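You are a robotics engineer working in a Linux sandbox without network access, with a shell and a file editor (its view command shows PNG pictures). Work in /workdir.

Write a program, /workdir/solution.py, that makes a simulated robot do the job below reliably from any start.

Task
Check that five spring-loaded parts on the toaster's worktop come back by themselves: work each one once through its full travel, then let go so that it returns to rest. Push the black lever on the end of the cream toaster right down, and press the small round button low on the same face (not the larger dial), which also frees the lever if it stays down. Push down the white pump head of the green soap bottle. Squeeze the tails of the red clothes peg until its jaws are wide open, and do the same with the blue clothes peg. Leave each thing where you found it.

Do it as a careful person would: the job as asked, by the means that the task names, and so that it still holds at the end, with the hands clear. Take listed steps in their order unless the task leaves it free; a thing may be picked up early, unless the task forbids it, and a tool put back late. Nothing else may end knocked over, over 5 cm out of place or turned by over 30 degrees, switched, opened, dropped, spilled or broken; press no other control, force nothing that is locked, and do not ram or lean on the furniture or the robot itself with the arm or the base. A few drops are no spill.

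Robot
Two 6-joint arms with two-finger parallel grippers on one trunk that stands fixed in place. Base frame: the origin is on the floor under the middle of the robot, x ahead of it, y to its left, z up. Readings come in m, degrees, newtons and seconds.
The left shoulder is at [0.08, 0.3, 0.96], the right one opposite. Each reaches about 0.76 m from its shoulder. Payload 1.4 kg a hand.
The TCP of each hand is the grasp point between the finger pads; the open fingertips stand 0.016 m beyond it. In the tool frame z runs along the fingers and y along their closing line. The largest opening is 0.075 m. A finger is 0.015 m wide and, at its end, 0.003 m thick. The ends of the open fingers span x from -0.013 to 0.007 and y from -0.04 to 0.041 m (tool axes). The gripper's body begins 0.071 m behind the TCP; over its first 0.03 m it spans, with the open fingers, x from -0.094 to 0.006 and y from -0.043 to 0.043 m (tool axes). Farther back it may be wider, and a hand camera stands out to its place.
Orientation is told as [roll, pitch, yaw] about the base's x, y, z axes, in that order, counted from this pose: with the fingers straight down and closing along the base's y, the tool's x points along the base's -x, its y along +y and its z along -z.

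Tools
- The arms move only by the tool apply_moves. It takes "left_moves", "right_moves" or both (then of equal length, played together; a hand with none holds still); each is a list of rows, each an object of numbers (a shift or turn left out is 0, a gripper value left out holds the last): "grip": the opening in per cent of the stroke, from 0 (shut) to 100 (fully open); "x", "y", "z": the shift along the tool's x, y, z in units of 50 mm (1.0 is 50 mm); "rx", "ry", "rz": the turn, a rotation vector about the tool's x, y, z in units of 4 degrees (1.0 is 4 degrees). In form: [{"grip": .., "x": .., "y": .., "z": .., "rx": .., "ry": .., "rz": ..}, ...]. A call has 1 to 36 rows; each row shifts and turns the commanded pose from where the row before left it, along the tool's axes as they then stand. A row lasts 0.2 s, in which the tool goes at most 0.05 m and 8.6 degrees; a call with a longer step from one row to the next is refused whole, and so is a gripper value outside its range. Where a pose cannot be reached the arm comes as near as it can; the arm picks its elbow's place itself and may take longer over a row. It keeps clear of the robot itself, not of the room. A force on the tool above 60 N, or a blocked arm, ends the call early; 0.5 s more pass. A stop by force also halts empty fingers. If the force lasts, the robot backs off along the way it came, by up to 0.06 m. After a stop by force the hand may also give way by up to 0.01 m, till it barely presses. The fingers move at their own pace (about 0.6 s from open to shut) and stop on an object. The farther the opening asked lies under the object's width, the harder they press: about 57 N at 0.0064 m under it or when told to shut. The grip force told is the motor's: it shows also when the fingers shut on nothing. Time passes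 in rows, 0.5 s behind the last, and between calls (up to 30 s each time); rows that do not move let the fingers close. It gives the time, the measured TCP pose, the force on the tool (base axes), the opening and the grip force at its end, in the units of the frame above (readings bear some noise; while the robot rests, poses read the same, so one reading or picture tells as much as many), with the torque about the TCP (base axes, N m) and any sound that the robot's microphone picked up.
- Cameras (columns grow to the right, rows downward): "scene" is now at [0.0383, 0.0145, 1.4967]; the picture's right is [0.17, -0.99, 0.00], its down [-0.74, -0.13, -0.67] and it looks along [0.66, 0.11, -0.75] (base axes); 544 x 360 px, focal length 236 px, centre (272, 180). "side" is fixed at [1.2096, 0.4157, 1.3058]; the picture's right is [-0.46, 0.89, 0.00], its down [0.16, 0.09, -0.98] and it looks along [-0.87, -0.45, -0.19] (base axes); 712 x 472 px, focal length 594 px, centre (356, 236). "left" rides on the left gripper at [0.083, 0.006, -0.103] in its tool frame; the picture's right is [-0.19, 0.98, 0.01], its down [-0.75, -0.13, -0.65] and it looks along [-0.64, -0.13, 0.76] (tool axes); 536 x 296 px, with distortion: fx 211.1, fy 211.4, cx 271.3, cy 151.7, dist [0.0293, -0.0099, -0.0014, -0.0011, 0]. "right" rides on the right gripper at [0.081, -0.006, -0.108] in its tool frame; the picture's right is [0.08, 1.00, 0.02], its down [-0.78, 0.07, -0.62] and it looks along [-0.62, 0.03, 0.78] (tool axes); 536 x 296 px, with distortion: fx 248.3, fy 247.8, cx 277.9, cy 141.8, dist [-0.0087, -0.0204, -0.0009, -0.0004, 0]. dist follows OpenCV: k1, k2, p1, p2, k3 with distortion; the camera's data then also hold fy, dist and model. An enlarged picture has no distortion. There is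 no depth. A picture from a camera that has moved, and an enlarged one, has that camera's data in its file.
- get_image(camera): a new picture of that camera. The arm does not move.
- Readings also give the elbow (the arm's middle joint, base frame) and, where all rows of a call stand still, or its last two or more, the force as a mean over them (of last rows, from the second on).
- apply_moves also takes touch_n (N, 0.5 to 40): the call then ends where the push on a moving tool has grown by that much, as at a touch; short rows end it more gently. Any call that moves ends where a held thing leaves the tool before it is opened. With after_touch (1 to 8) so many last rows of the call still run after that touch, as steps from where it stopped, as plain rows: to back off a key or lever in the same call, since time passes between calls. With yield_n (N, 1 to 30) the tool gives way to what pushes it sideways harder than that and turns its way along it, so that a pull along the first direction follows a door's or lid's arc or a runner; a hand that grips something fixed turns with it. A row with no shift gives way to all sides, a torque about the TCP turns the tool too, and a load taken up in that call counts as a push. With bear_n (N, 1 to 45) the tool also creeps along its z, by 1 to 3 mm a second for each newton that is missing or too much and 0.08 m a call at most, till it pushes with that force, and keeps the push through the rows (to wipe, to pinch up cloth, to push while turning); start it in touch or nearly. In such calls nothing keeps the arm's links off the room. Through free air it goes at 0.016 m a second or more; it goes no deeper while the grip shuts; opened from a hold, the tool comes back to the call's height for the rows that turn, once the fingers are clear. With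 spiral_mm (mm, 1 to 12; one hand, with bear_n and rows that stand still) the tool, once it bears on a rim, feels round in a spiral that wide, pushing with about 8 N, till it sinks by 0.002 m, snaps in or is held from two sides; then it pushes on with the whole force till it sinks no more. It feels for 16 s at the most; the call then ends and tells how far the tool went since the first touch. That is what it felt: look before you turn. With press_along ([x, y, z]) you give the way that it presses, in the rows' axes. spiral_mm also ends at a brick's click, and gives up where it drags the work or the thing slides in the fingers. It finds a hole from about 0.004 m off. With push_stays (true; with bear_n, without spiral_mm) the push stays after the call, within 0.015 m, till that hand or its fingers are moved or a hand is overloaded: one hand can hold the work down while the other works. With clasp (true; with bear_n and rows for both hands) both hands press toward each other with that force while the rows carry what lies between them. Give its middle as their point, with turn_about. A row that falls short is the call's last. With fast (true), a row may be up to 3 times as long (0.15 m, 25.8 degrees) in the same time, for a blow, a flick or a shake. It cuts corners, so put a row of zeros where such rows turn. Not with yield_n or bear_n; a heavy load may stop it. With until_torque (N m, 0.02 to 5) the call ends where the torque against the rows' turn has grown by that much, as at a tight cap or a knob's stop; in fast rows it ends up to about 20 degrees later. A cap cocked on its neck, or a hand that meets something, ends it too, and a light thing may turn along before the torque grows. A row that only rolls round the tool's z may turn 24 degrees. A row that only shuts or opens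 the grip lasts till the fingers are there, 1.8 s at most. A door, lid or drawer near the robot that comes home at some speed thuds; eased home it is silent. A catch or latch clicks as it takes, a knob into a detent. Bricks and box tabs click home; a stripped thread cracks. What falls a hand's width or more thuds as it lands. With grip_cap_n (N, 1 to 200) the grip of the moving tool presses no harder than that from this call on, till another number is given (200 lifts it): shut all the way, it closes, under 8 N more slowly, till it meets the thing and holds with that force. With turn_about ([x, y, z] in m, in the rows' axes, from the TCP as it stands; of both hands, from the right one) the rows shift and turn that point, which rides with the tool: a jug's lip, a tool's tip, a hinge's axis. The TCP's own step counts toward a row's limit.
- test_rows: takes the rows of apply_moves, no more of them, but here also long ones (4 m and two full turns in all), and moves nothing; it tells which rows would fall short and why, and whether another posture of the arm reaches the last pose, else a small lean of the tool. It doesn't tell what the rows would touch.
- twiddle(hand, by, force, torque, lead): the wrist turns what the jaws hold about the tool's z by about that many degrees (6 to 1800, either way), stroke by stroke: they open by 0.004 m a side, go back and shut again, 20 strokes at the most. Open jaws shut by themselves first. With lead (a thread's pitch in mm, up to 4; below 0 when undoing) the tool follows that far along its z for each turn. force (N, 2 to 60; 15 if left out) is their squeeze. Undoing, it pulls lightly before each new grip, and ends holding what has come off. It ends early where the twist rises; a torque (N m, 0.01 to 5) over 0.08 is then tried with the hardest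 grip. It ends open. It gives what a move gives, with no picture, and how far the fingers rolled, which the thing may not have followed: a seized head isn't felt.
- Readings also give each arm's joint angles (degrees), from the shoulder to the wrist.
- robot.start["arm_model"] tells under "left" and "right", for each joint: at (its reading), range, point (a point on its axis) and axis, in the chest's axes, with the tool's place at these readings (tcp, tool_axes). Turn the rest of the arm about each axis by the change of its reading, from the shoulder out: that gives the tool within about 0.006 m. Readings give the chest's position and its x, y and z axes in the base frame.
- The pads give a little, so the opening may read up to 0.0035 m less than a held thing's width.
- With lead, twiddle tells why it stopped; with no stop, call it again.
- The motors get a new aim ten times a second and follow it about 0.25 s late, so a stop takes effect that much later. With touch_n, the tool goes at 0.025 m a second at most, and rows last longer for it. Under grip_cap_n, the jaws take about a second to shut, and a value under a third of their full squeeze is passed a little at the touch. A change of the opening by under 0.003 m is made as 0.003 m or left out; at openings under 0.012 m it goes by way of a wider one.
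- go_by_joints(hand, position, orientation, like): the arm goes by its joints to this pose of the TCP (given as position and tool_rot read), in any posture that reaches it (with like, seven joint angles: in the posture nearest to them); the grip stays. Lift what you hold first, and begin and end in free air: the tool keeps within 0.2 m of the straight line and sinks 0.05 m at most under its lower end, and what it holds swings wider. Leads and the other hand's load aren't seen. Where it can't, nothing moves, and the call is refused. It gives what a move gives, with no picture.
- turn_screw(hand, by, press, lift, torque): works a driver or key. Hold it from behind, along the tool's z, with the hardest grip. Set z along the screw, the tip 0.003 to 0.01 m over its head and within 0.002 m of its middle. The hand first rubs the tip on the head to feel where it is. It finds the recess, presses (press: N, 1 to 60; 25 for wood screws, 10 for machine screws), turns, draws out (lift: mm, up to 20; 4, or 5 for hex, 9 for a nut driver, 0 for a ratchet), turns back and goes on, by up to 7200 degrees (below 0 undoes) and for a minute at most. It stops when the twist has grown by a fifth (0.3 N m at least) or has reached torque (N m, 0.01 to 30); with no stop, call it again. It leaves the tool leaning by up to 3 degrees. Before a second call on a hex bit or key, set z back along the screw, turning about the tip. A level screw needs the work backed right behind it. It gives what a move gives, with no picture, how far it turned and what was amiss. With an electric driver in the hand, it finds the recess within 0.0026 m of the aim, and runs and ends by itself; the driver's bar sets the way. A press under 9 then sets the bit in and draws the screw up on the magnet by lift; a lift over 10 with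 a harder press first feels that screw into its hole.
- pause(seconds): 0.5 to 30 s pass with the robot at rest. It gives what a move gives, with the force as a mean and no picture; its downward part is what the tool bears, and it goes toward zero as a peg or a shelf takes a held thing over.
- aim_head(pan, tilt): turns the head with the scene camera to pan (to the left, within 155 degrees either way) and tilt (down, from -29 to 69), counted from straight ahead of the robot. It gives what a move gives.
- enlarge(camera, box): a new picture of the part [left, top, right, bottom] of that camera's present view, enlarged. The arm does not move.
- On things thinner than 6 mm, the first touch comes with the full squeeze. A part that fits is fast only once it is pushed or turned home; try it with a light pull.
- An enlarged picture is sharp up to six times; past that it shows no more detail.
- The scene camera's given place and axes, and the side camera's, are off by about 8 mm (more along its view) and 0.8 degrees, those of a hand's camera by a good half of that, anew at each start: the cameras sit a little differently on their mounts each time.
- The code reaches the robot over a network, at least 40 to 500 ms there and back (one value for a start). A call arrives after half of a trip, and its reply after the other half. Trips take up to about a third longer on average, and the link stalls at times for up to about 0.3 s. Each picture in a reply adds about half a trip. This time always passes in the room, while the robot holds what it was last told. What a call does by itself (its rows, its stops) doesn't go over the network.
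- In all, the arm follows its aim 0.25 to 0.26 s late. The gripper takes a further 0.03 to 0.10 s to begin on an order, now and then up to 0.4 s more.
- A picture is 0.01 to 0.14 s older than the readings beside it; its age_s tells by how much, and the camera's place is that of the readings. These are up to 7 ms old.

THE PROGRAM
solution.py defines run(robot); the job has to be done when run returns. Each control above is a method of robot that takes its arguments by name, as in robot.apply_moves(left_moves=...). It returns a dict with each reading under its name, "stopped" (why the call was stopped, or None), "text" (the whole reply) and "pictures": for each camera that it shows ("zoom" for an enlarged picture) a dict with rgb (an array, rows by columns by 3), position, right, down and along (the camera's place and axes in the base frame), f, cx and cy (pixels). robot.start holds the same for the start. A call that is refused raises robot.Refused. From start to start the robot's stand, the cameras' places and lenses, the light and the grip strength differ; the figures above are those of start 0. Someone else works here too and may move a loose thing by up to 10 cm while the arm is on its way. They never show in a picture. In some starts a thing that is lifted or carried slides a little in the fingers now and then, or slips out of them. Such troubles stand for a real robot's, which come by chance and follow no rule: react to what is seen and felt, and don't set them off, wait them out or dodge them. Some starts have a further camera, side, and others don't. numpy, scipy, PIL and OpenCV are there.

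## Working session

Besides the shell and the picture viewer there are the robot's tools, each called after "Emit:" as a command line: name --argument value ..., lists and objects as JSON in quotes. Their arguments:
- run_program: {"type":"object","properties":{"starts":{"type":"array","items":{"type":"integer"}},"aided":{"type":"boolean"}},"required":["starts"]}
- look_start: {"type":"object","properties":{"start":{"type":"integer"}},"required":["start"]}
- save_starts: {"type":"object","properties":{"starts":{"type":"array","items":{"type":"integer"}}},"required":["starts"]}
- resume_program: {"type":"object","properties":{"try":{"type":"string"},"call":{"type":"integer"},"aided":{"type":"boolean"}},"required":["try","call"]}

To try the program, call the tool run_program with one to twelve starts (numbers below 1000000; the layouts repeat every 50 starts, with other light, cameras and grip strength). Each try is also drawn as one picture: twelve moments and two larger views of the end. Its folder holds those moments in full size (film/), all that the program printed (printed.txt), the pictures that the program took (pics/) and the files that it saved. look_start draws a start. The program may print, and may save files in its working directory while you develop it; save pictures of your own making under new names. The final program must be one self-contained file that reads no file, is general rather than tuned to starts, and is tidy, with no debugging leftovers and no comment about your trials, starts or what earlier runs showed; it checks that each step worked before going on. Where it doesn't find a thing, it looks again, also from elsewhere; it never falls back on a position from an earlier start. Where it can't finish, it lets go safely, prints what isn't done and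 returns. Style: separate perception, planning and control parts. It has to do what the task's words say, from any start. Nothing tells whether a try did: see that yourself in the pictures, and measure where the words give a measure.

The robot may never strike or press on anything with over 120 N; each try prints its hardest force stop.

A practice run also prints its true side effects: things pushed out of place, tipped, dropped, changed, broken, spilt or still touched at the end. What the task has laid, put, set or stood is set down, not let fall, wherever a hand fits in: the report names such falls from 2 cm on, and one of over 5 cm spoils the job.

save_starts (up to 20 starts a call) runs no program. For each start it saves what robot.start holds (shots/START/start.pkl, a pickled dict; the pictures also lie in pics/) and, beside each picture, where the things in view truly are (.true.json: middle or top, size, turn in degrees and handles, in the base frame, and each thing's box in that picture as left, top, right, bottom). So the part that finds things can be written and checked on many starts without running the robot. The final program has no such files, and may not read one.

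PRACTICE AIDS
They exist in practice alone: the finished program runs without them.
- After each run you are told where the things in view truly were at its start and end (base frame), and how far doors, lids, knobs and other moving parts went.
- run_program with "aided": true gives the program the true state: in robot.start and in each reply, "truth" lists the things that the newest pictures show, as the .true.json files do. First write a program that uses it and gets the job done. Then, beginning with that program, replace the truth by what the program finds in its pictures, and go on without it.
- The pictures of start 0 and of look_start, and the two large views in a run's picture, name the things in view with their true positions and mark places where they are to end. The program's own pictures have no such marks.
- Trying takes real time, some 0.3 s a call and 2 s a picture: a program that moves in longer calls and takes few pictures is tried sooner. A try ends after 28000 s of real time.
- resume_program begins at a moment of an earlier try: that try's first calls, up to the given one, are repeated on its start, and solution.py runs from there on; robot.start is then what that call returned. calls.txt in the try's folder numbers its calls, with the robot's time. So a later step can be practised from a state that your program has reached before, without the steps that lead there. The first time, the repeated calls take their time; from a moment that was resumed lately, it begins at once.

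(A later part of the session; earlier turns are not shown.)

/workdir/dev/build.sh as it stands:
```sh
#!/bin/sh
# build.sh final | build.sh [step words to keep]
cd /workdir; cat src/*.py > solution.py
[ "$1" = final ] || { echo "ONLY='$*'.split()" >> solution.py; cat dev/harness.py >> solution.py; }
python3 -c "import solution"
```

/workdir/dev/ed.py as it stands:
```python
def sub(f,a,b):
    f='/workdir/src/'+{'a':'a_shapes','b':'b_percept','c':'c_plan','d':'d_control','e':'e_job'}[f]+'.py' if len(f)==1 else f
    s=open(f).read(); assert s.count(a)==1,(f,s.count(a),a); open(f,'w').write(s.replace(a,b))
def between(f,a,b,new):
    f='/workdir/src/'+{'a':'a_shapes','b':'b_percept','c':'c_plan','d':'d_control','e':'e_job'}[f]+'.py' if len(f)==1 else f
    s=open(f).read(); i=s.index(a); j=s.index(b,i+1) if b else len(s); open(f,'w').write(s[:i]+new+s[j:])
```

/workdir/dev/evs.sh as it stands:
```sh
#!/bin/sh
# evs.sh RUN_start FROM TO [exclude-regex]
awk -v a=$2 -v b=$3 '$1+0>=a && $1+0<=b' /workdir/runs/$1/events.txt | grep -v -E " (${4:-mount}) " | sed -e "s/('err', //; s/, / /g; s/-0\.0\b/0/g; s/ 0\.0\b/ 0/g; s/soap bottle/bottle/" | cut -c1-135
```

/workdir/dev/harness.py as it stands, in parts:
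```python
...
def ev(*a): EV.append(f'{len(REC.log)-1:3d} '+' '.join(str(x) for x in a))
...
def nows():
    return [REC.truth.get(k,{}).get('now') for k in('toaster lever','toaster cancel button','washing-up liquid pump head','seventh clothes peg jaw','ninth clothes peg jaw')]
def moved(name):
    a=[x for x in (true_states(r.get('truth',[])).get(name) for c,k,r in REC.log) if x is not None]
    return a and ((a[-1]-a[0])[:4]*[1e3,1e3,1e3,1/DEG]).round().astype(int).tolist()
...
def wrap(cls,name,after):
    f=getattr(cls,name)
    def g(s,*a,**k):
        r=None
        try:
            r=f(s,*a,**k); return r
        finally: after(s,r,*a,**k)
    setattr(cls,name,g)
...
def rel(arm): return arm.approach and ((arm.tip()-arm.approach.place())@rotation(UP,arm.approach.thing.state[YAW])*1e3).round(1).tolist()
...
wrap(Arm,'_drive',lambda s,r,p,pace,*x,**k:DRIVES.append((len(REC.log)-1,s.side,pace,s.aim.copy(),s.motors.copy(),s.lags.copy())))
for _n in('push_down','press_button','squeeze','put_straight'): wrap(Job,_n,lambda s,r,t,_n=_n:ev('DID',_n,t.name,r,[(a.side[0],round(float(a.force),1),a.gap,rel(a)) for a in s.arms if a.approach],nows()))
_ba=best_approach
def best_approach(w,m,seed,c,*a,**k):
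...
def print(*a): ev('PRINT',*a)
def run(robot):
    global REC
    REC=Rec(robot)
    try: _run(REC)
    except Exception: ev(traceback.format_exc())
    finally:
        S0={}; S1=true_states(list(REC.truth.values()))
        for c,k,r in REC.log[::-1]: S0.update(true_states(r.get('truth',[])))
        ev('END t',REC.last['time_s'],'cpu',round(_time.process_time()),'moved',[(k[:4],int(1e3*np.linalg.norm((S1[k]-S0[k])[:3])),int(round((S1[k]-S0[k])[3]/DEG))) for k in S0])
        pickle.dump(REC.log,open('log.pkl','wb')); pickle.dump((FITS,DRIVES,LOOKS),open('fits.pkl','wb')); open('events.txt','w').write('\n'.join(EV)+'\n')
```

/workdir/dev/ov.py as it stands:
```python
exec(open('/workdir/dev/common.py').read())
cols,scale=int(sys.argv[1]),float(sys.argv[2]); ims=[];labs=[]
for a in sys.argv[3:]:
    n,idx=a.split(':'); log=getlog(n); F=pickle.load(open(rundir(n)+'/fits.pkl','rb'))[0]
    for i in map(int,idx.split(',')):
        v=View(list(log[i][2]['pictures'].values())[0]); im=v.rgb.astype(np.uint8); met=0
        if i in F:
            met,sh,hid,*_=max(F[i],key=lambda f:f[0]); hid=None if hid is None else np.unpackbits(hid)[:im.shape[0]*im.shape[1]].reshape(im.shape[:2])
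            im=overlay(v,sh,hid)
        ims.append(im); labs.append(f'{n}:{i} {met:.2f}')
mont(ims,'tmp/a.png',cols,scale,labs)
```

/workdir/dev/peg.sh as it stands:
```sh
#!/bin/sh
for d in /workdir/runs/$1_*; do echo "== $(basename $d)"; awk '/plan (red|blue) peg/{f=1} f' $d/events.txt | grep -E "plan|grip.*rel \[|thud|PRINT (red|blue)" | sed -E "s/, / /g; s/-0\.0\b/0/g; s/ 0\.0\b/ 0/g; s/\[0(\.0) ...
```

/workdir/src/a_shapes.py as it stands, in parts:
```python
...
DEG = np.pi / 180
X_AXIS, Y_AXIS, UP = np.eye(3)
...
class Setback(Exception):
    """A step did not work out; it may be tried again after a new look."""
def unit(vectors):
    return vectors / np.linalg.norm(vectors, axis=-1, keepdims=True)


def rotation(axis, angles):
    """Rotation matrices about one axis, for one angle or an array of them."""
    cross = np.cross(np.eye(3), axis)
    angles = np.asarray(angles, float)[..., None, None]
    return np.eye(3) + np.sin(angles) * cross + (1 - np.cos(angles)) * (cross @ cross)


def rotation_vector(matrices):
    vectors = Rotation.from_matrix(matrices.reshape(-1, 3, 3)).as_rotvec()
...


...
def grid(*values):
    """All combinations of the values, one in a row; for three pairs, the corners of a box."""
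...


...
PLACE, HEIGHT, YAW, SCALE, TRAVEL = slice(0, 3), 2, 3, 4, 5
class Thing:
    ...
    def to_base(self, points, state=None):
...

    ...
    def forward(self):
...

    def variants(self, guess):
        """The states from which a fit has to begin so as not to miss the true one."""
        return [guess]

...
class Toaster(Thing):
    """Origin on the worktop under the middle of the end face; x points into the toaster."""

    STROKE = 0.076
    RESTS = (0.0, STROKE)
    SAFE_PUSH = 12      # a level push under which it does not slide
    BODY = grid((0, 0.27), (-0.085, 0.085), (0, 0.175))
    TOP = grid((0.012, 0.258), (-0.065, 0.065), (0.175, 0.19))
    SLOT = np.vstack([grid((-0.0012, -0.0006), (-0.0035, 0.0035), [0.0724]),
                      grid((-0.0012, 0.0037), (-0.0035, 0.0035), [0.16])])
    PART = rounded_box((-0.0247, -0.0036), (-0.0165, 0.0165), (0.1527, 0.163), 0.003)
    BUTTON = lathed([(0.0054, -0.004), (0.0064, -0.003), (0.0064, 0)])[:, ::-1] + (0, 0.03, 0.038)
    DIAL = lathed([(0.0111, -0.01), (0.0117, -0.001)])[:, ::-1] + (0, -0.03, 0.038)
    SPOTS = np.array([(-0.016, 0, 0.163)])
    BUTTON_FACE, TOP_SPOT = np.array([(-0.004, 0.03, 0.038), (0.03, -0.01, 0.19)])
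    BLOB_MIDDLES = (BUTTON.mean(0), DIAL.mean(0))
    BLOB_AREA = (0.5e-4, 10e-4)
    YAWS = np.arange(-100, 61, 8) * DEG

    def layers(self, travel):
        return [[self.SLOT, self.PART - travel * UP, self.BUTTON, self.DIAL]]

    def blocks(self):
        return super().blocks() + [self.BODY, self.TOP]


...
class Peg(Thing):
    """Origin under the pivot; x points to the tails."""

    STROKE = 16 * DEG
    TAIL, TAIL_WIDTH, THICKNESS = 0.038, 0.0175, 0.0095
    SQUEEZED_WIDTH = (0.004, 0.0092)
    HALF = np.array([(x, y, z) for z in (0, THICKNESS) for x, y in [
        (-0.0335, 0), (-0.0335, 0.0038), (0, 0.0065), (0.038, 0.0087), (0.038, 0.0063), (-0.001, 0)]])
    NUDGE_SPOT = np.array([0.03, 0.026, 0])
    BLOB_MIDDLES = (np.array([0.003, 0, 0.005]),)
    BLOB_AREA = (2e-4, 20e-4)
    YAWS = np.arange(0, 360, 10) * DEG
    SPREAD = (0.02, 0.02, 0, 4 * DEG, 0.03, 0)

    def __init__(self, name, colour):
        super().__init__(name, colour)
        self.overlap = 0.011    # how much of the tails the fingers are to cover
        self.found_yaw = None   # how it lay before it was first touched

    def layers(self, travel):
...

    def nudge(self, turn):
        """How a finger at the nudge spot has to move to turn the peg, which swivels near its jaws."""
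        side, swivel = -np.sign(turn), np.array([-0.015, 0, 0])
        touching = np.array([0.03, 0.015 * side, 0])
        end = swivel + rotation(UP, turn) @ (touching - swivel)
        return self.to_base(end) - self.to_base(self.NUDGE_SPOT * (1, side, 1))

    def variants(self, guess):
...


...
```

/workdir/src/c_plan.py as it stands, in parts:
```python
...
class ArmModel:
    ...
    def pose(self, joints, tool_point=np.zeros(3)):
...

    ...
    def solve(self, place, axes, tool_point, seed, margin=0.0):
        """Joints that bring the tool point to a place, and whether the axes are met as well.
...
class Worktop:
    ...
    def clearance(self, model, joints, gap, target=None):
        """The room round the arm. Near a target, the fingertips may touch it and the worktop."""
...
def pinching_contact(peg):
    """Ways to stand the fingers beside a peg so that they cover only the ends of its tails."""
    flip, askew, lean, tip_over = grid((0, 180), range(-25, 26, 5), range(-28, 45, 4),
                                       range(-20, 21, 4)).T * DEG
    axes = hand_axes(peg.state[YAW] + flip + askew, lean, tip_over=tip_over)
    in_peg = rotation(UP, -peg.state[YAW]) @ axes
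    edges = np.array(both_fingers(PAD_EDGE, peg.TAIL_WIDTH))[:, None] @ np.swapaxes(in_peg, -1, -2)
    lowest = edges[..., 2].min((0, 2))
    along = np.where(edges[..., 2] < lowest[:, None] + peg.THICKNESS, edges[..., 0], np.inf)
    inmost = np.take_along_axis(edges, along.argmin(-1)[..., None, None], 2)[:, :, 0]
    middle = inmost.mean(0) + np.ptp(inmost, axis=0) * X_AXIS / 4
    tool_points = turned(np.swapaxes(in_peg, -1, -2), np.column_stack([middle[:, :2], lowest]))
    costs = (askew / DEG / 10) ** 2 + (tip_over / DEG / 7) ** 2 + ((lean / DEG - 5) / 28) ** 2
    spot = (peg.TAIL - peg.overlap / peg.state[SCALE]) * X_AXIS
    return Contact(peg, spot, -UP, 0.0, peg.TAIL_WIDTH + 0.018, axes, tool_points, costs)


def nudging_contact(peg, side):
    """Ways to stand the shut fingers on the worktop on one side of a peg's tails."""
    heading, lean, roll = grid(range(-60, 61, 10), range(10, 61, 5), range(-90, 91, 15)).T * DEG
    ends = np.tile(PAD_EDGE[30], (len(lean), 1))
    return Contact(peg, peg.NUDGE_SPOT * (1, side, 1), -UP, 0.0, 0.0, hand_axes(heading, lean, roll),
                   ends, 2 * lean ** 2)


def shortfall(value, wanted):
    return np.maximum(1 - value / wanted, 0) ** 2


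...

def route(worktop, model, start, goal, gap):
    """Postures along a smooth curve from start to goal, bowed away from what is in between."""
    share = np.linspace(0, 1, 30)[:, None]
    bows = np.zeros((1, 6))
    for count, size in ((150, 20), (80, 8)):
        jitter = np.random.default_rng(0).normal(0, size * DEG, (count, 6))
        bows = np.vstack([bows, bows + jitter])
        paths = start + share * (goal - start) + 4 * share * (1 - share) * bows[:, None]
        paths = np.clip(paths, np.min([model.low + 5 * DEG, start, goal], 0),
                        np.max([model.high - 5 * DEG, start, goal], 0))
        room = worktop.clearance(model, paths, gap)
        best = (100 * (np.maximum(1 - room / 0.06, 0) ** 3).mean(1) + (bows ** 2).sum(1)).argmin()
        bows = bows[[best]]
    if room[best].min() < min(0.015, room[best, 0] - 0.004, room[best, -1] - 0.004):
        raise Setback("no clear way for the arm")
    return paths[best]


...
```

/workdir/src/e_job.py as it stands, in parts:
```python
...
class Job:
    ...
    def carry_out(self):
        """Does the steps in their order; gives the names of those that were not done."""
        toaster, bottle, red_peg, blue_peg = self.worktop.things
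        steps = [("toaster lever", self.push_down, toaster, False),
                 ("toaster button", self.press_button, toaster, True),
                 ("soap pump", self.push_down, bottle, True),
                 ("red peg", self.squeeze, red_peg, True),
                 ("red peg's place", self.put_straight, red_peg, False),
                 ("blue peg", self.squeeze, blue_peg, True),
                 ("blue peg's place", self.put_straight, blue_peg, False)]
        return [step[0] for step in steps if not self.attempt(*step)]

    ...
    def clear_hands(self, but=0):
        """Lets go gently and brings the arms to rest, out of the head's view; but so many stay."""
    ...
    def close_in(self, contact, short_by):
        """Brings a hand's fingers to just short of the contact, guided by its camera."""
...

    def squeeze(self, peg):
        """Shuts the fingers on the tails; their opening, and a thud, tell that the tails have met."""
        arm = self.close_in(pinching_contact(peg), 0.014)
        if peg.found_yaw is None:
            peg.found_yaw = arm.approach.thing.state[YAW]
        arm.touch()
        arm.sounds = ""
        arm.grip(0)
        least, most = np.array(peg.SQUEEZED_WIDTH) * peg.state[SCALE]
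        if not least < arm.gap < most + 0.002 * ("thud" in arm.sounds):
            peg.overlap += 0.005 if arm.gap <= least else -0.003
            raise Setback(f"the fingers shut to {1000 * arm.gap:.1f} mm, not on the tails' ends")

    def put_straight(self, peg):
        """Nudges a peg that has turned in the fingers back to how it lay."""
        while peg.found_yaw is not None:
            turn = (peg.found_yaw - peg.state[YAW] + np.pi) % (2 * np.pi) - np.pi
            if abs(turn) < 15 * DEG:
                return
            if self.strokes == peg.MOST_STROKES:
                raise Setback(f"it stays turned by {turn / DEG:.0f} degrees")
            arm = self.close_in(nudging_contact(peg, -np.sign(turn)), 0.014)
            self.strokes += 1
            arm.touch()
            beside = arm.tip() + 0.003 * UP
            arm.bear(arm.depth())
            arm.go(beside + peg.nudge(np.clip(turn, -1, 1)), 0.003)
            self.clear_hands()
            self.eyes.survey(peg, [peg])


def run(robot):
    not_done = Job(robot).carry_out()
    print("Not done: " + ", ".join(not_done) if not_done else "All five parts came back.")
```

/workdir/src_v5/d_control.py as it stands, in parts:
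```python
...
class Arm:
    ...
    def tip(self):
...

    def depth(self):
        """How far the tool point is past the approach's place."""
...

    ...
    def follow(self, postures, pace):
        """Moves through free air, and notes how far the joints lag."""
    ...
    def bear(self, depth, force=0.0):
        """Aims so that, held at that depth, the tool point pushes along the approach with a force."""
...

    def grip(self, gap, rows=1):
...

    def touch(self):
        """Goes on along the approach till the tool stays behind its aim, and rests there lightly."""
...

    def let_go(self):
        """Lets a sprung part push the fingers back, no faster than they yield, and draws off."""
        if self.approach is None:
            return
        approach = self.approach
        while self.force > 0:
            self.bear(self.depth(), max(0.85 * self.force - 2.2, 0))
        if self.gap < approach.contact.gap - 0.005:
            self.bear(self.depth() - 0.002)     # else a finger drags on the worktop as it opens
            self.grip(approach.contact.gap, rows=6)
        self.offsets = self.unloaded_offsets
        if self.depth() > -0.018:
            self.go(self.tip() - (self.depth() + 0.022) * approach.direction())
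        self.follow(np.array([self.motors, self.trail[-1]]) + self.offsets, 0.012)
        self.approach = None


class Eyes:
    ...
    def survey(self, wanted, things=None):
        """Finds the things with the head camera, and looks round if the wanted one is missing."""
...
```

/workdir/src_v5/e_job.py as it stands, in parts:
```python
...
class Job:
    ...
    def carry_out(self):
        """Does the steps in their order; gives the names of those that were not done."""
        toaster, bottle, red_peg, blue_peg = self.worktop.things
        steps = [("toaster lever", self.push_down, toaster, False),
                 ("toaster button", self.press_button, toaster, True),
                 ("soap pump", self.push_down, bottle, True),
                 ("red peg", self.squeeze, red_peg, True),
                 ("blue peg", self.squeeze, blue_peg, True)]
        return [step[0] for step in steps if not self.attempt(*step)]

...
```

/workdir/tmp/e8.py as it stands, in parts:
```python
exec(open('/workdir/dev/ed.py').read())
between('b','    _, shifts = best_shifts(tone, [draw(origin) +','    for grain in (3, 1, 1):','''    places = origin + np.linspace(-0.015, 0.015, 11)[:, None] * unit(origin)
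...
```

```bash
cd /workdir && python3 - <<'E'
exec(open('dev/ed.py').read())
between('c','def nudging_contact','def shortfall(','')
sub('a','''    NUDGE_SPOT = np.array([0.03, 0.026, 0])
''','')
sub('a','''        self.found_yaw = None   # how it lay before it was first touched
''','''        self.as_found = None    # its state before it was first touched
''')
between('a','    def nudge(self','    def variants(self, guess):\n        return [np.append','''    def way_back(self, state, spot=np.zeros(3)):
        """The shift of a spot, and the turn, that would lay it as it was found."""
        turn = (self.as_found[YAW] - state[YAW] + np.pi) % (2 * np.pi) - np.pi
        return self.to_base(spot, self.as_found) - self.to_base(spot, state), turn

''')
sub('c','''range(-25, 26, 5), range(-28, 45, 4),''','''range(-35, 36, 5), range(-28, 45, 4),''')
sub('c','''    costs = (askew / DEG / 10) ** 2 + (tip_over / DEG / 7) ** 2 + ((lean / DEG - 5) / 28) ** 2
''','''    costs = (askew / DEG / 11) ** 2 + np.abs(tip_over / DEG / 7.5) ** 3 + ((lean / DEG - 5) / 28) ** 2
''')
sub('c','peg.TAIL_WIDTH + 0.018','peg.TAIL_WIDTH + 0.021')
sub('c','''def route(''','''def best_release(worktop, model, joints, approach, place, turn):
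    """Tool axes that turn a held peg back as far as the arm can; the peg may roll for it."""
    shares, rolls = grid(np.linspace(0, 1, 9), np.arange(-24, 25, 3) * DEG).T
    axes = rotation(UP, shares * turn) @ rotation(approach.thing.forward(), rolls) @ approach.axes
    postures, met = model.solve(place, axes, approach.tool_point, joints, margin=3 * DEG)
    room = np.min([worktop.clearance(model, each, approach.contact.gap, approach.contact.thing)
                   for each in (postures, (joints + postures) / 2)], axis=0)
    costs = (((1 - shares) * turn / DEG / 8) ** 2 + (rolls / DEG / 12) ** 2
             + 8 * shortfall(room, 0.025))
    costs[~met | (room < 0.003) | (np.abs(postures - joints).max(1) > 60 * DEG)] = np.inf
    return axes[costs.argmin()] if np.isfinite(costs.min()) else None


def route(''')
sub('d','''    def let_go(self):''','''    def slide(self, place, axes):
        """Slides a held thing just over the worktop, till the tool has that place and those axes."""
        approach, lift = self.approach, 0.002 * UP
        shares = np.linspace(0, 1, 6)[:, None]
        turns = Rotation.from_rotvec(shares * rotation_vector(axes @ approach.axes.T)).as_matrix()
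        places = self.tip() + shares * (place - self.tip()) + lift
        postures, _ = self.model.solve(places, turns @ approach.axes, approach.tool_point,
                                       self.joints, margin=np.abs(self.offsets) + DEG)
        approach.axes, self.force = axes, 0.0
        self.follow(np.vstack([self.joints, postures]), 0.006)

    def let_go(self):''')
between('e','    def squeeze(self','def run(','''    def squeeze(self, peg):
        """Shuts the fingers on the tails; their opening, and a thud, tell that the tails have met."""
        arm = self.close_in(pinching_contact(peg), 0.014)
        if peg.as_found is None:
            peg.as_found = arm.approach.thing.state
        arm.touch()
        arm.grip(peg.TAIL_WIDTH + 0.006, rows=3)
        arm.bear(arm.depth() + 0.001, arm.force)
        arm.sounds = ""
        arm.grip(0)
        least, most = np.array(peg.SQUEEZED_WIDTH) * peg.state[SCALE]
        if not least < arm.gap < most + 0.002 * ("thud" in arm.sounds):
            peg.overlap += 0.004 if arm.gap <= least else -0.003
            raise Setback(f"the fingers shut to {1000 * arm.gap:.1f} mm, not on the tails' ends")
        self.put_back(arm, peg)

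    def put_back(self, arm, peg):
        """Lets go of a held peg where and how it was found, and sees that it lies so."""
        approach = arm.approach
        along_fingers = np.cross(approach.axes[:, 1], UP)
        along_fingers *= along_fingers @ approach.thing.forward()
        shift, turn = peg.way_back(approach.thing.state, approach.contact.spot)
        turn -= np.arcsin(np.cross(approach.thing.forward(), unit(along_fingers))[2])
        shift[HEIGHT] = 0
        if abs(turn) > 7 * DEG or np.linalg.norm(shift) > 0.015:
            place = arm.tip() + shift
            axes = best_release(self.worktop, arm.model, arm.joints, approach, place, turn)
            if axes is not None:
                arm.slide(place, axes)
                approach.thing.state = approach.thing.state + np.append(shift, np.zeros(3))
        self.clear_hands()
        self.eyes.survey(peg, [peg])
        shift, turn = peg.way_back(peg.state)
        if abs(turn) > 24 * DEG or np.linalg.norm(shift[:2]) > 0.04:
            raise Setback("it does not lie as it was found")


''')
sub('e','''                 ("red peg's place", self.put_straight, red_peg, False),
                 ("blue peg", self.squeeze, blue_peg, True),
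                 ("blue peg's place", self.put_straight, blue_peg, False)]''','''                 ("blue peg", self.squeeze, blue_peg, True)]''')
sub('d','''        if self.gap < approach.contact.gap - 0.005:
            self.bear(self.depth() - 0.002)     # else a finger drags on the worktop as it opens
''','''        if self.gap < approach.contact.gap - 0.005:
''')
sub('e','''        if abs(turn) > 7 * DEG or np.linalg.norm(shift) > 0.015:
            place = arm.tip() + shift
            axes = best_release(self.worktop, arm.model, arm.joints, approach, place, turn)
            if axes is not None:
                arm.slide(place, axes)
                approach.thing.state = approach.thing.state + np.append(shift, np.zeros(3))
''','''        arm.slide(*best_release(self.worktop, arm.model, arm.joints, approach, shift, turn))
''')
sub('c','''def best_release(worktop, model, joints, approach, place, turn):
    """Tool axes that turn a held peg back as far as the arm can; the peg may roll for it."""
    shares, rolls = grid(np.linspace(0, 1, 9), np.arange(-24, 25, 3) * DEG).T
''','''def best_release(worktop, model, joints, approach, shift, turn):
    """The tool's place and axes that shift and turn a held peg as far as may be; it may roll."""
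    parts, shares, rolls = grid((0, 0.5, 1), np.linspace(0, 1, 9), np.arange(-24, 25, 3) * DEG).T
    place = model.pose(joints, approach.tool_point)[0] + np.outer(parts, shift)
''')
sub('c','''             + 8 * shortfall(room, 0.025))
    costs[~met | (room < 0.003) | (np.abs(postures - joints).max(1) > 60 * DEG)] = np.inf
    return axes[costs.argmin()] if np.isfinite(costs.min()) else None
''','''             + ((1 - parts) * np.linalg.norm(shift) / 0.012) ** 2 + 8 * shortfall(room, 0.025))
    costs[~met | (room < 0.003) | (np.abs(postures - joints).max(1) > 60 * DEG)] = np.inf
    if not np.isfinite(costs.min()):
        return place[0], approach.axes
    return place[costs.argmin()], axes[costs.argmin()]
''')
sub('dev/harness.py',"'squeeze','put_straight')","'squeeze')")
sub('dev/harness.py',"_ba=best_approach","""wrap(Arm,'slide',lambda s,r,p,R:ev('grip slide rel',rel(s),'tipover',round(np.arcsin(R[2,1])/DEG),'askew',round(np.arcsin(R[:,1]@s.approach.thing.forward())/DEG),nows(),moved(s.approach.thing.name)))
_ba=best_approach""")
sub('a','SAFE_PUSH = 12 ','SAFE_PUSH = 13 ')
E
sh dev/build.sh red
```

```text
(no output)
```

Emit:
run_program --starts '[63,113,51,163]' --aided true

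```text
start 63: the program ran to its end; ended at 67 s after 41 calls; force stops 0; side effects: none; picture: runs/027_start63/film.png
truly, at the start (base frame, m): toaster lever middle [0.639, -0.238, 1.036], slid to -0.0 (shut 0.0, open 0.076); washing-up liquid pump head middle [0.579, 0.068, 1.074], slid to -0.0 (shut 0.0, open 0.016); seventh clothes peg jaw middle [0.587, -0.01, 0.915], turned to -0.0 degrees (shut 0.0, open 16.0); ninth clothes peg jaw middle [0.412, -0.141, 0.915], turned to -0.0 degrees (shut 0.0, open 16.0); clothes peg middle [0.412, -0.132, 0.915], turned 91.0 degrees; toaster browning dial middle [0.542, -0.179, 0.948], turned to 100.0 degrees (shut 0.0, open 250.0); washing-up liquid pump middle [0.584, 0.085, 0.978], turned -18.0 degrees; clothes peg middle [0.597, -0.01, 0.915], turned 8.0 degrees; toaster middle [0.66, -0.26, 1.005], turned -137.0 degrees; saucepan middle [0.759, 0.18, 0.959], turned -115.0 degrees; saucepan lid middle [0.795, 0.255, 1.025], turned -115.0 degrees
truly, at the end (base frame, m): toaster lever middle [0.639, -0.238, 1.036], slid to -0.0 (shut 0.0, open 0.076); toaster cancel button middle [0.588, -0.14, 0.948], slid to -0.0 (shut 0.0, open 0.002); washing-up liquid pump head middle [0.579, 0.068, 1.074], slid to -0.0 (shut 0.0, open 0.016); seventh clothes peg jaw middle [0.578, -0.018, 0.915], turned to -0.0 degrees (shut 0.0, open 16.0); ninth clothes peg jaw middle [0.412, -0.141, 0.915], turned to -0.0 degrees (shut 0.0, open 16.0); clothes peg middle [0.412, -0.132, 0.915], turned 91.0 degrees; toaster browning dial middle [0.542, -0.179, 0.948], turned to 100.0 degrees (shut 0.0, open 250.0); toaster middle [0.66, -0.26, 1.005], turned -137.0 degrees; washing-up liquid pump middle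 [0.584, 0.085, 0.978], turned -18.0 degrees; hood isolator switch middle [0.681, -0.486, 1.206], turned to 0.0 degrees (shut 0.0, open 50.0); fridge isolator switch middle [0.71, -0.458, 1.206], turned to 0.0 degrees (shut 0.0, open 50.0); oven isolator switch middle [0.739, -0.431, 1.206], turned to 0.0 degrees (shut 0.0, open 50.0); dishwasher isolator switch middle [0.768, -0.403, 1.206], turned to 0.0 degrees (shut 0.0, open 50.0); clothes peg middle [0.586, -0.015, 0.915], turned 27.0 degrees
truly, parts that move: toaster lever slides from 0 (shut) to 76 (open) mm: -0 at the start, -0 to -0 on the way, -0 at the end; washing-up liquid pump head slides from 0 (shut) to 16 (open) mm: -0 at the start, -0 to -0 on the way, -0 at the end; seventh clothes peg jaw turns from 0 (shut) to 16 (open) degrees: -0 at the start, -0 to 16 on the way, -0 at the end; ninth clothes peg jaw turns from 0 (shut) to 16 (open) degrees: -0 at the start, -0 to -0 on the way, -0 at the end; toaster browning dial turns from 0 (shut) to 250 (open) degrees: 100 at the start, 100 to 100 on the way, 100 at the end; hood isolator switch turns from 0 (shut) to 50 (open) degrees: 0 at the start, 0 to 0 on the way, 0 at the end; fridge isolator switch turns from 0 (shut) to 50 (open) degrees: 0 at the start, 0 to 0 on the way, 0 at the end; oven isolator switch turns from 0 (shut) to 50 (open) degrees: 0 at the start, 0 to 0 on the way, 0 at the end

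start 113: the program ran to its end; ended at 193 s after 124 calls; force stops 0; side effects: clothes peg was pushed out of place; picture: runs/027_start113/film.png
truly, at the start (base frame, m): toaster lever middle [0.639, -0.238, 1.036], slid to -0.0 (shut 0.0, open 0.076); washing-up liquid pump head middle [0.579, 0.068, 1.074], slid to -0.0 (shut 0.0, open 0.016); seventh clothes peg jaw middle [0.588, -0.01, 0.915], turned to -0.0 degrees (shut 0.0, open 16.0); ninth clothes peg jaw middle [0.411, -0.141, 0.915], turned to -0.0 degrees (shut 0.0, open 16.0); clothes peg middle [0.412, -0.132, 0.915], turned 91.0 degrees; toaster browning dial middle [0.542, -0.179, 0.948], turned to 100.0 degrees (shut 0.0, open 250.0); washing-up liquid pump middle [0.584, 0.085, 0.978], turned -18.0 degrees; clothes peg middle [0.597, -0.009, 0.915], turned 8.0 degrees; toaster middle [0.66, -0.26, 1.005], turned -137.0 degrees; saucepan middle [0.759, 0.18, 0.959], turned -115.0 degrees; saucepan lid middle [0.795, 0.255, 1.025], turned -115.0 degrees
truly, at the end (base frame, m): toaster lever middle [0.639, -0.238, 1.036], slid to -0.0 (shut 0.0, open 0.076); toaster cancel button middle [0.588, -0.14, 0.948], slid to -0.0 (shut 0.0, open 0.002); washing-up liquid pump head middle [0.579, 0.068, 1.074], slid to -0.0 (shut 0.0, open 0.016); seventh clothes peg jaw middle [0.668, 0.09, 0.915], turned to -0.0 degrees (shut 0.0, open 16.0); ninth clothes peg jaw middle [0.411, -0.141, 0.915], turned to -0.0 degrees (shut 0.0, open 16.0); clothes peg middle [0.412, -0.132, 0.915], turned 91.0 degrees; toaster browning dial middle [0.542, -0.179, 0.948], turned to 100.0 degrees (shut 0.0, open 250.0); toaster middle [0.66, -0.26, 1.005], turned -137.0 degrees; washing-up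 liquid pump middle [0.584, 0.085, 0.978], turned -18.0 degrees; fridge isolator switch middle [0.71, -0.458, 1.206], turned to 0.0 degrees (shut 0.0, open 50.0); oven isolator switch middle [0.739, -0.431, 1.206], turned to 0.0 degrees (shut 0.0, open 50.0); clothes peg middle [0.667, 0.081, 0.915], turned -90.0 degrees; dishwasher isolator switch middle [0.768, -0.403, 1.206], turned to 0.0 degrees (shut 0.0, open 50.0)
truly, parts that move: toaster lever slides from 0 (shut) to 76 (open) mm: -0 at the start, -0 to -0 on the way, -0 at the end; washing-up liquid pump head slides from 0 (shut) to 16 (open) mm: -0 at the start, -0 to -0 on the way, -0 at the end; seventh clothes peg jaw turns from 0 (shut) to 16 (open) degrees: -0 at the start, -0 to 16 on the way, -0 at the end; ninth clothes peg jaw turns from 0 (shut) to 16 (open) degrees: -0 at the start, -0 to -0 on the way, -0 at the end; toaster browning dial turns from 0 (shut) to 250 (open) degrees: 100 at the start, 100 to 100 on the way, 100 at the end; fridge isolator switch turns from 0 (shut) to 50 (open) degrees: 0 at the start, 0 to 0 on the way, 0 at the end; oven isolator switch turns from 0 (shut) to 50 (open) degrees: 0 at the start, 0 to 0 on the way, 0 at the end; dishwasher isolator switch turns from 0 (shut) to 50 (open) degrees: 0 at the start, 0 to 0 on the way, 0 at the end

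start 51: the program ran to its end; ended at 64 s after 45 calls; force stops 0; side effects: none; picture: runs/027_start51/film.png
truly, at the start (base frame, m): toaster lever middle [0.713, -0.237, 1.033], slid to -0.0 (shut 0.0, open 0.076); toaster cancel button middle [0.67, -0.136, 0.945], slid to -0.0 (shut 0.0, open 0.002); washing-up liquid pump head middle [0.627, 0.12, 1.071], slid to -0.0 (shut 0.0, open 0.016); seventh clothes peg jaw middle [0.584, 0.077, 0.912], turned to -0.0 degrees (shut 0.0, open 16.0); ninth clothes peg jaw middle [0.493, -0.099, 0.912], turned to -0.0 degrees (shut 0.0, open 16.0); clothes peg middle [0.501, -0.095, 0.912], turned 33.0 degrees; toaster browning dial middle [0.621, -0.17, 0.945], turned to 100.0 degrees (shut 0.0, open 250.0); clothes peg middle [0.594, 0.078, 0.912], turned 11.0 degrees; washing-up liquid pump middle [0.642, 0.131, 0.974], turned -53.0 degrees; toaster middle [0.732, -0.261, 1.002], turned -141.0 degrees
truly, at the end (base frame, m): toaster lever middle [0.713, -0.237, 1.033], slid to -0.0 (shut 0.0, open 0.076); toaster cancel button middle [0.67, -0.136, 0.945], slid to -0.0 (shut 0.0, open 0.002); washing-up liquid pump head middle [0.627, 0.12, 1.071], slid to -0.0 (shut 0.0, open 0.016); seventh clothes peg jaw middle [0.574, 0.076, 0.912], turned to -0.0 degrees (shut 0.0, open 16.0); ninth clothes peg jaw middle [0.493, -0.099, 0.912], turned to -0.0 degrees (shut 0.0, open 16.0); clothes peg middle [0.501, -0.095, 0.912], turned 33.0 degrees; toaster browning dial middle [0.621, -0.17, 0.945], turned to 100.0 degrees (shut 0.0, open 250.0); washing-up liquid pump middle [0.642, 0.131, 0.974], turned -53.0 degrees; clothes peg middle [0.583, 0.079, 0.912], turned 26.0 degrees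; toaster middle [0.732, -0.261, 1.002], turned -141.0 degrees; hood isolator switch middle [0.735, -0.488, 1.203], turned to 0.0 degrees (shut 0.0, open 50.0)
truly, parts that move: toaster lever slides from 0 (shut) to 76 (open) mm: -0 at the start, -0 to -0 on the way, -0 at the end; toaster cancel button slides from 0 (shut) to 2 (open) mm: -0 at the start, -0 to -0 on the way, -0 at the end; washing-up liquid pump head slides from 0 (shut) to 16 (open) mm: -0 at the start, -0 to -0 on the way, -0 at the end; seventh clothes peg jaw turns from 0 (shut) to 16 (open) degrees: -0 at the start, -0 to 16 on the way, -0 at the end; ninth clothes peg jaw turns from 0 (shut) to 16 (open) degrees: -0 at the start, -0 to -0 on the way, -0 at the end; toaster browning dial turns from 0 (shut) to 250 (open) degrees: 100 at the start, 100 to 100 on the way, 100 at the end; hood isolator switch turns from 0 (shut) to 50 (open) degrees: 0 at the start, 0 to 0 on the way, 0 at the end; baking cupboard right door turns from 0 (shut) to 100 (open) degrees: 0 at the start, 0 to 0 on the way, 0 at the end

start 163: the program ran to its end; ended at 67 s after 41 calls; force stops 0; side effects: none; picture: runs/027_start163/film.png
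truly, at the start (base frame, m): toaster lever middle [0.639, -0.238, 1.036], slid to -0.0 (shut 0.0, open 0.076); toaster cancel button middle [0.588, -0.14, 0.948], slid to -0.0 (shut 0.0, open 0.002); washing-up liquid pump head middle [0.579, 0.068, 1.074], slid to -0.0 (shut 0.0, open 0.016); seventh clothes peg jaw middle [0.587, -0.01, 0.915], turned to -0.0 degrees (shut 0.0, open 16.0); ninth clothes peg jaw middle [0.412, -0.142, 0.915], turned to -0.0 degrees (shut 0.0, open 16.0); clothes peg middle [0.412, -0.133, 0.915], turned 91.0 degrees; toaster browning dial middle [0.542, -0.179, 0.948], turned to 100.0 degrees (shut 0.0, open 250.0); washing-up liquid pump middle [0.584, 0.085, 0.978], turned -18.0 degrees; clothes peg middle [0.596, -0.01, 0.915], turned 7.0 degrees; toaster middle [0.66, -0.26, 1.005], turned -137.0 degrees; saucepan middle [0.759, 0.18, 0.959], turned -115.0 degrees; saucepan lid middle [0.795, 0.255, 1.025], turned -115.0 degrees
truly, at the end (base frame, m): toaster lever middle [0.639, -0.238, 1.036], slid to -0.0 (shut 0.0, open 0.076); toaster cancel button middle [0.588, -0.14, 0.948], slid to -0.0 (shut 0.0, open 0.002); washing-up liquid pump head middle [0.579, 0.068, 1.074], slid to -0.0 (shut 0.0, open 0.016); seventh clothes peg jaw middle [0.576, -0.011, 0.915], turned to -0.0 degrees (shut 0.0, open 16.0); ninth clothes peg jaw middle [0.412, -0.142, 0.915], turned to -0.0 degrees (shut 0.0, open 16.0); clothes peg middle [0.412, -0.133, 0.915], turned 91.0 degrees; toaster browning dial middle [0.542, -0.179, 0.948], turned to 100.0 degrees (shut 0.0, open 250.0); toaster middle [0.66, -0.26, 1.005], turned -137.0 degrees; washing-up liquid pump middle [0.584, 0.085, 0.978], turned -18.0 degrees; hood isolator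 switch middle [0.681, -0.486, 1.206], turned to 0.0 degrees (shut 0.0, open 50.0); fridge isolator switch middle [0.71, -0.458, 1.206], turned to 0.0 degrees (shut 0.0, open 50.0); oven isolator switch middle [0.739, -0.431, 1.206], turned to 0.0 degrees (shut 0.0, open 50.0); dishwasher isolator switch middle [0.768, -0.403, 1.206], turned to 0.0 degrees (shut 0.0, open 50.0); clothes peg middle [0.584, -0.007, 0.915], turned 32.0 degrees
truly, parts that move: toaster lever slides from 0 (shut) to 76 (open) mm: -0 at the start, -0 to -0 on the way, -0 at the end; toaster cancel button slides from 0 (shut) to 2 (open) mm: -0 at the start, -0 to -0 on the way, -0 at the end; washing-up liquid pump head slides from 0 (shut) to 16 (open) mm: -0 at the start, -0 to -0 on the way, -0 at the end; seventh clothes peg jaw turns from 0 (shut) to 16 (open) degrees: -0 at the start, -0 to 16 on the way, -0 at the end; ninth clothes peg jaw turns from 0 (shut) to 16 (open) degrees: -0 at the start, -0 to -0 on the way, -0 at the end; toaster browning dial turns from 0 (shut) to 250 (open) degrees: 100 at the start, 100 to 100 on the way, 100 at the end; hood isolator switch turns from 0 (shut) to 50 (open) degrees: 0 at the start, 0 to 0 on the way, 0 at the end; fridge isolator switch turns from 0 (shut) to 50 (open) degrees: 0 at the start, 0 to 0 on the way, 0 at the end
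```

```bash
cd /workdir && sh dev/peg.sh 027; grep -h -A8 Traceback runs/027_*/events.txt | tail -12
```

```text
== 027_start113
 15 plan 33.9 [-32 47 28] t 20 a -28
 15 plan 22.9 [45 34 -22] t -12 a -34
 29 grip 0.0242 0 rel [-0.1 -2.6 0.1] [0 0] [38 10 0 -54]
 31 grip 0 39.5 rel [-2.6 -6.4 -3.6] [0 0] [38 10 0 -54]
 31 PRINT: the fingers shut to 0 mm not on the tails' ends
 33 grip 0.0387 0 rel [7.5 14.4 2.8] [0 0] [38 10 0 -54]
 42 plan 6.4 [43 40 6] t 4 a -5
 58 grip 0.0238 0.1 rel [1.6 0.6 -2.7] [0 0] [38 10 0 -54]
 60  thud None
 60 grip 0.0073 54.9 rel [1.8 0.2 -2.0] [16.0 0] [43 11 1 -68]
 61 grip slide rel [25.6 -2.3 -3.1] t -11 a 17 [16.0 0] [9 4 6 -46]
 62 grip 0.0388 0.1 rel [26.2 -2.0 -2.9] [0 0] [8 3 0 -36]
 68 PRINT: it does not lie as it was found
 73 plan 43.3 [7 47 -28] t -20 a -33
 73 plan 5.3 [47 40 -6] t -4 a -10
 88 grip 0.024 0.5 rel [0 -3.6 -2.6] [0 0] [7 4 0 -39]
 90  thud None
 90 grip 0 42.7 rel [1.5 -3.5 -3.3] [0 0] [77 93 0 -98]
 90 PRINT: the fingers shut to 0 mm not on the tails' ends
 92 grip 0.038 0.3 rel [-1.6 7.1 -0.5] [0 0] [77 93 0 -98]
109 PRINT: the red peg was not found
124 PRINT: the red peg was not found
124 END t 191.9 cpu 22 moved [('toas', 0, 0), ('soap', 0, 0), ('red ', 120, -98), ('blue', 0, 0)]
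== 027_start163
 15 plan 19.8 [-39 41 18] t 12 a -29
 15 plan 21.2 [44 34 -22] t -12 a -34
 28 grip 0.0232 0.2 rel [-2.2 -2.4 -1.8] [0 0] [-15 0 0 24]
 30  thud None
 30 grip 0.0073 54.7 rel [-1.1 -2.9 -2.2] [16.0 0] [-17 0 1 23]
 31 grip slide rel [0.2 -1.4 3.3] t 20 a -22 [16.0 0] [-12 1 4 17]
 32 grip 0.038 0 rel [-0.1 -1.2 3.4] [0 0] [-12 0 0 25]
 41 END t 64.2 cpu 7 moved [('toas', 0, 0), ('soap', 0, 0), ('red ', 12, 25), ('blue', 0, 0)]
== 027_start51
 15 plan 9.9 [-50 41 12] t 8 a -20
 15 plan 14.1 [62 45 -11] t -8 a -30
 32 grip 0.0238 0.7 rel [0.2 -3.8 -2.7] [0 0] [-1 0 0 -1]
 34  thud None
 34 grip 0.0087 35.2 rel [0.3 -3.2 -2.2] [16.0 0] [-14 -2 0 13]
 35 grip slide rel [1.5 -2.8 2.0] t 16 a -15 [16.0 0] [-13 1 4 9]
 36 grip 0.0386 0 rel [0.2 -2.8 -0.1] [0 0] [-11 0 0 15]
 45 END t 62.5 cpu 8 moved [('toas', 0, 0), ('soap', 0, 0), ('red ', 11, 15), ('blue', 0, 0)]
== 027_start63
 15 plan 18.4 [-41 45 17] t 12 a -29
 15 plan 25.7 [39 35 -28] t -16 a -33
 28 grip 0.0238 0 rel [0.3 -2.2 -3.0] [0 0] [-11 -4 0 27]
 30  thud None
 30 grip 0.0083 55.0 rel [-0.1 -1.9 -3.3] [16.0 0] [-13 -4 2 23]
 31 grip slide rel [2.9 -2.8 2.0] t 17 a -18 [16.0 0] [-9 -5 5 12]
 32 grip 0.0383 0.1 rel [2.9 -3.0 1.0] [0 0] [-10 -7 0 19]
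 41 END t 64.3 cpu 7 moved [('toas', 0, 0), ('soap', 0, 0), ('red ', 12, 19), ('blue', 0, 0)]
```

```bash
cd /workdir && sh dev/evs.sh 027_start113 16 29 "mount|head|go" | cut -c1-125; sh dev/evs.sh 027_start113 74 90 "mount|head|go" | cut -c1-125
```

```text
 16 grip right 0.038 0.1 rel None [0 0 0 0 0] None
 18 look red peg [1.0] [7.3 -4.7 0.4 0.4 -0.3 0]) off [-0.5 -0.6 -0.2 -0.4 -0.2 1.8] rel [8.6 -54.3 59.2] trav 0
 20 look red peg [0.9] [5.5 -5.8 2.8 0.4 -0.3 0]) off [-0.5 -0.1 0 -0.8 -0.5 1.9] rel [-1.5 2.3 19.5] trav 0
 22 look red peg [0.91] [5.6 -5.6 3.2 0.3 -0.3 0]) off [-0.5 -0.1 0 -1.0 -0.6 1.9] rel [-0.6 -0.4 14.2] trav 0
 23 bear 0 rel [-0.8 0.4 13.1] F [2.6 1.8 1.5] [0 0 0 0 0] [0 0 0 0]
 24 bear 0 rel [-0.1 -0.7 3.3] F [-7.3 -3.5 -1.6] [0 0 0 0 0] [0 0 0 0]
 25 bear 0 rel [-0.3 -0.4 3.0] F [-7.3 -2.2 -1.3] [0 0 0 0 0] [0 0 0 0]
 26 bear 0 rel [-1.0 1.0 2.1] F [0.5 1.2 0] [0 0 0 0 0] [0 0 0 0]
 27 bear 0 rel [-1.2 1.5 1.1] F [5.2 2.2 5.3] [0 0 0 0 0] [0 0 0 0]
 28 bear 2.5 rel [-0.7 0.2 1.5] F [-5.9 -3.0 0.7] [0 0 0 0 0] [0 0 0 0]
 29 grip right 0.0242 0 rel [-0.1 -2.6 0.1] [0 0 0 0 0] [38 10 0 -54]
 74 grip right 0.0388 0 rel None [0 0 0 0 0] None
 76 look red peg [0.94] [13.1 -5.4 1.5 -0.3 -1.1 0]) off [-0.7 -0.6 0.1 -1.4 -0.4 2.0] rel [41.7 -45.5 55.3] trav 0
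 78 look red peg [0.92] [11.2 -7.2 2.8 -0.3 -1.1 0]) off [-0.7 -0.3 0.2 -1.6 -0.2 2.0] rel [-3.0 0.5 27.9] trav 0
 80 look red peg [0.77] [12.1 -6.5 2.4 -0.3 -1.1 0]) off [-0.7 -0.4 0.2 -1.5 -0.2 1.9] rel [-0.3 -1.7 14.4] trav 0
 81 bear 0 rel [-0.3 -0.5 9.7] F [-4.2 -2.0 -0.7] [0 0 0 0 0] [8 3 0 -36]
 82 bear 0 rel [-1.3 -0.6 7.8] F [-2.7 -0.2 0.2] [0 0 0 0 0] [8 3 0 -36]
 83 bear 0 rel [-0.6 0.1 6.4] F [2.6 1.4 1.4] [0 0 0 0 0] [8 3 0 -36]
 84 bear 0 rel [-0.9 -1.0 2.6] F [2.7 0.8 0.2] [0 0 0 0 0] [8 3 0 -36]
 85 bear 0 rel [-0.1 -0.6 -1.6] F [3.3 1.2 3.3] [0 0 0 0 0] [8 3 0 -36]
 86 bear 0 rel [-1.0 -1.9 -1.7] F [5.6 2.2 5.3] [0 0 0 0 0] [8 3 0 -36]
 87 bear 2.5 rel [0 -1.3 -2.0] F [3.7 1.8 2.8] [0 0 0 0 0] [8 3 0 -36]
 88 grip right 0.024 0.5 rel [0 -3.6 -2.6] [0 0 0 0 0] [7 4 0 -39]
 89 bear 2.5 rel [0.0 -4.0 -2.3] F [5.9 2.6 5.7] [0 0 0 0 0] [7 4 0 -40]
 90 HEARD/STOP thud None
 90 grip right 0 42.7 rel [1.5 -3.5 -3.3] [0 0 0 0 0] [77 93 0 -98]
 90 DID squeeze red peg None [('r' 2.5 0 [1.5 -3.5 -3.3])] [0 0 0 0 0]
 90 PRINT red peg: the fingers shut to 0 mm not on the tails' ends
```

```bash
cd /workdir && python3 dev/ov.py 2 0.9 27s113:22,80,78,20
```

```text
(no output)
```

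View /workdir/tmp/a.png

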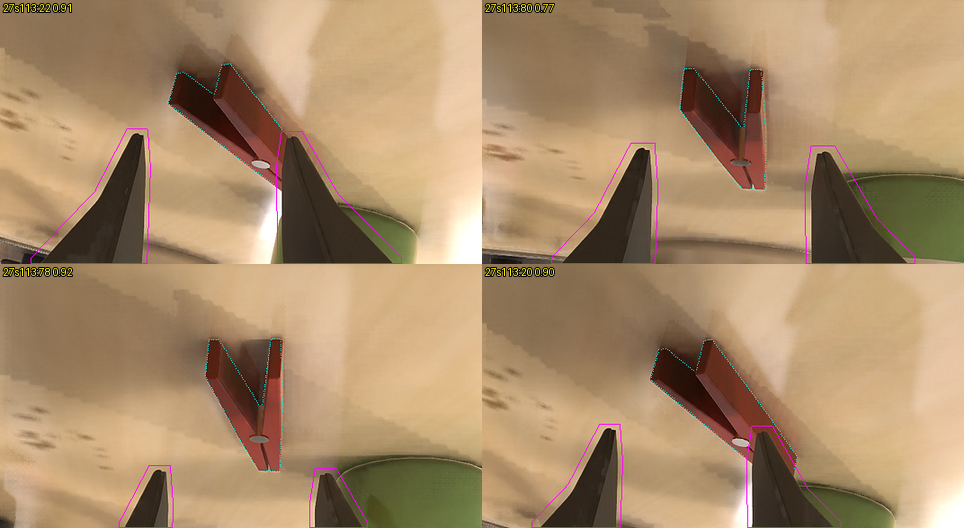

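```bash
cd /workdir && python3 - <<'E'
exec(open('dev/ed.py').read())
sub('c','''range(-35, 36, 5), range(-28, 45, 4),''','''range(-25, 26, 5), range(-28, 45, 4),''')
sub('c','(askew / DEG / 11) ** 2 + np.abs(tip_over / DEG / 7.5) ** 3','(askew / DEG / 10) ** 2 + np.abs(tip_over / DEG / 8) ** 3')
sub('c','peg.TAIL_WIDTH + 0.021','peg.TAIL_WIDTH + 0.019')
sub('c','lowest[:, None] + peg.THICKNESS,','lowest[:, None] + 0.6 * peg.THICKNESS,')
sub('a','self.overlap = 0.011 ','self.overlap = 0.012 ')
sub('e','''        arm.grip(peg.TAIL_WIDTH + 0.006, rows=3)
        arm.bear(arm.depth() + 0.001, arm.force)
        arm.sounds = ""
        arm.grip(0)
''','''        arm.grip(peg.TAIL_WIDTH + 0.009, rows=2)    # a tilted hand has to sink as it shuts
        arm.sounds = ""
        arm.grip(0.0035)
        if "thud" not in arm.sounds:
            arm.grip(0)
''')
sub('e','''        if not least < arm.gap < most + 0.002 * ("thud" in arm.sounds):''','''        if not least < arm.gap < most + 0.003 * ("thud" in arm.sounds):''')
sub('a','SQUEEZED_WIDTH = (0.004, 0.0092)','SQUEEZED_WIDTH = (0.0052, 0.0092)')
E
sh dev/build.sh peg
```

```text
(no output)
```

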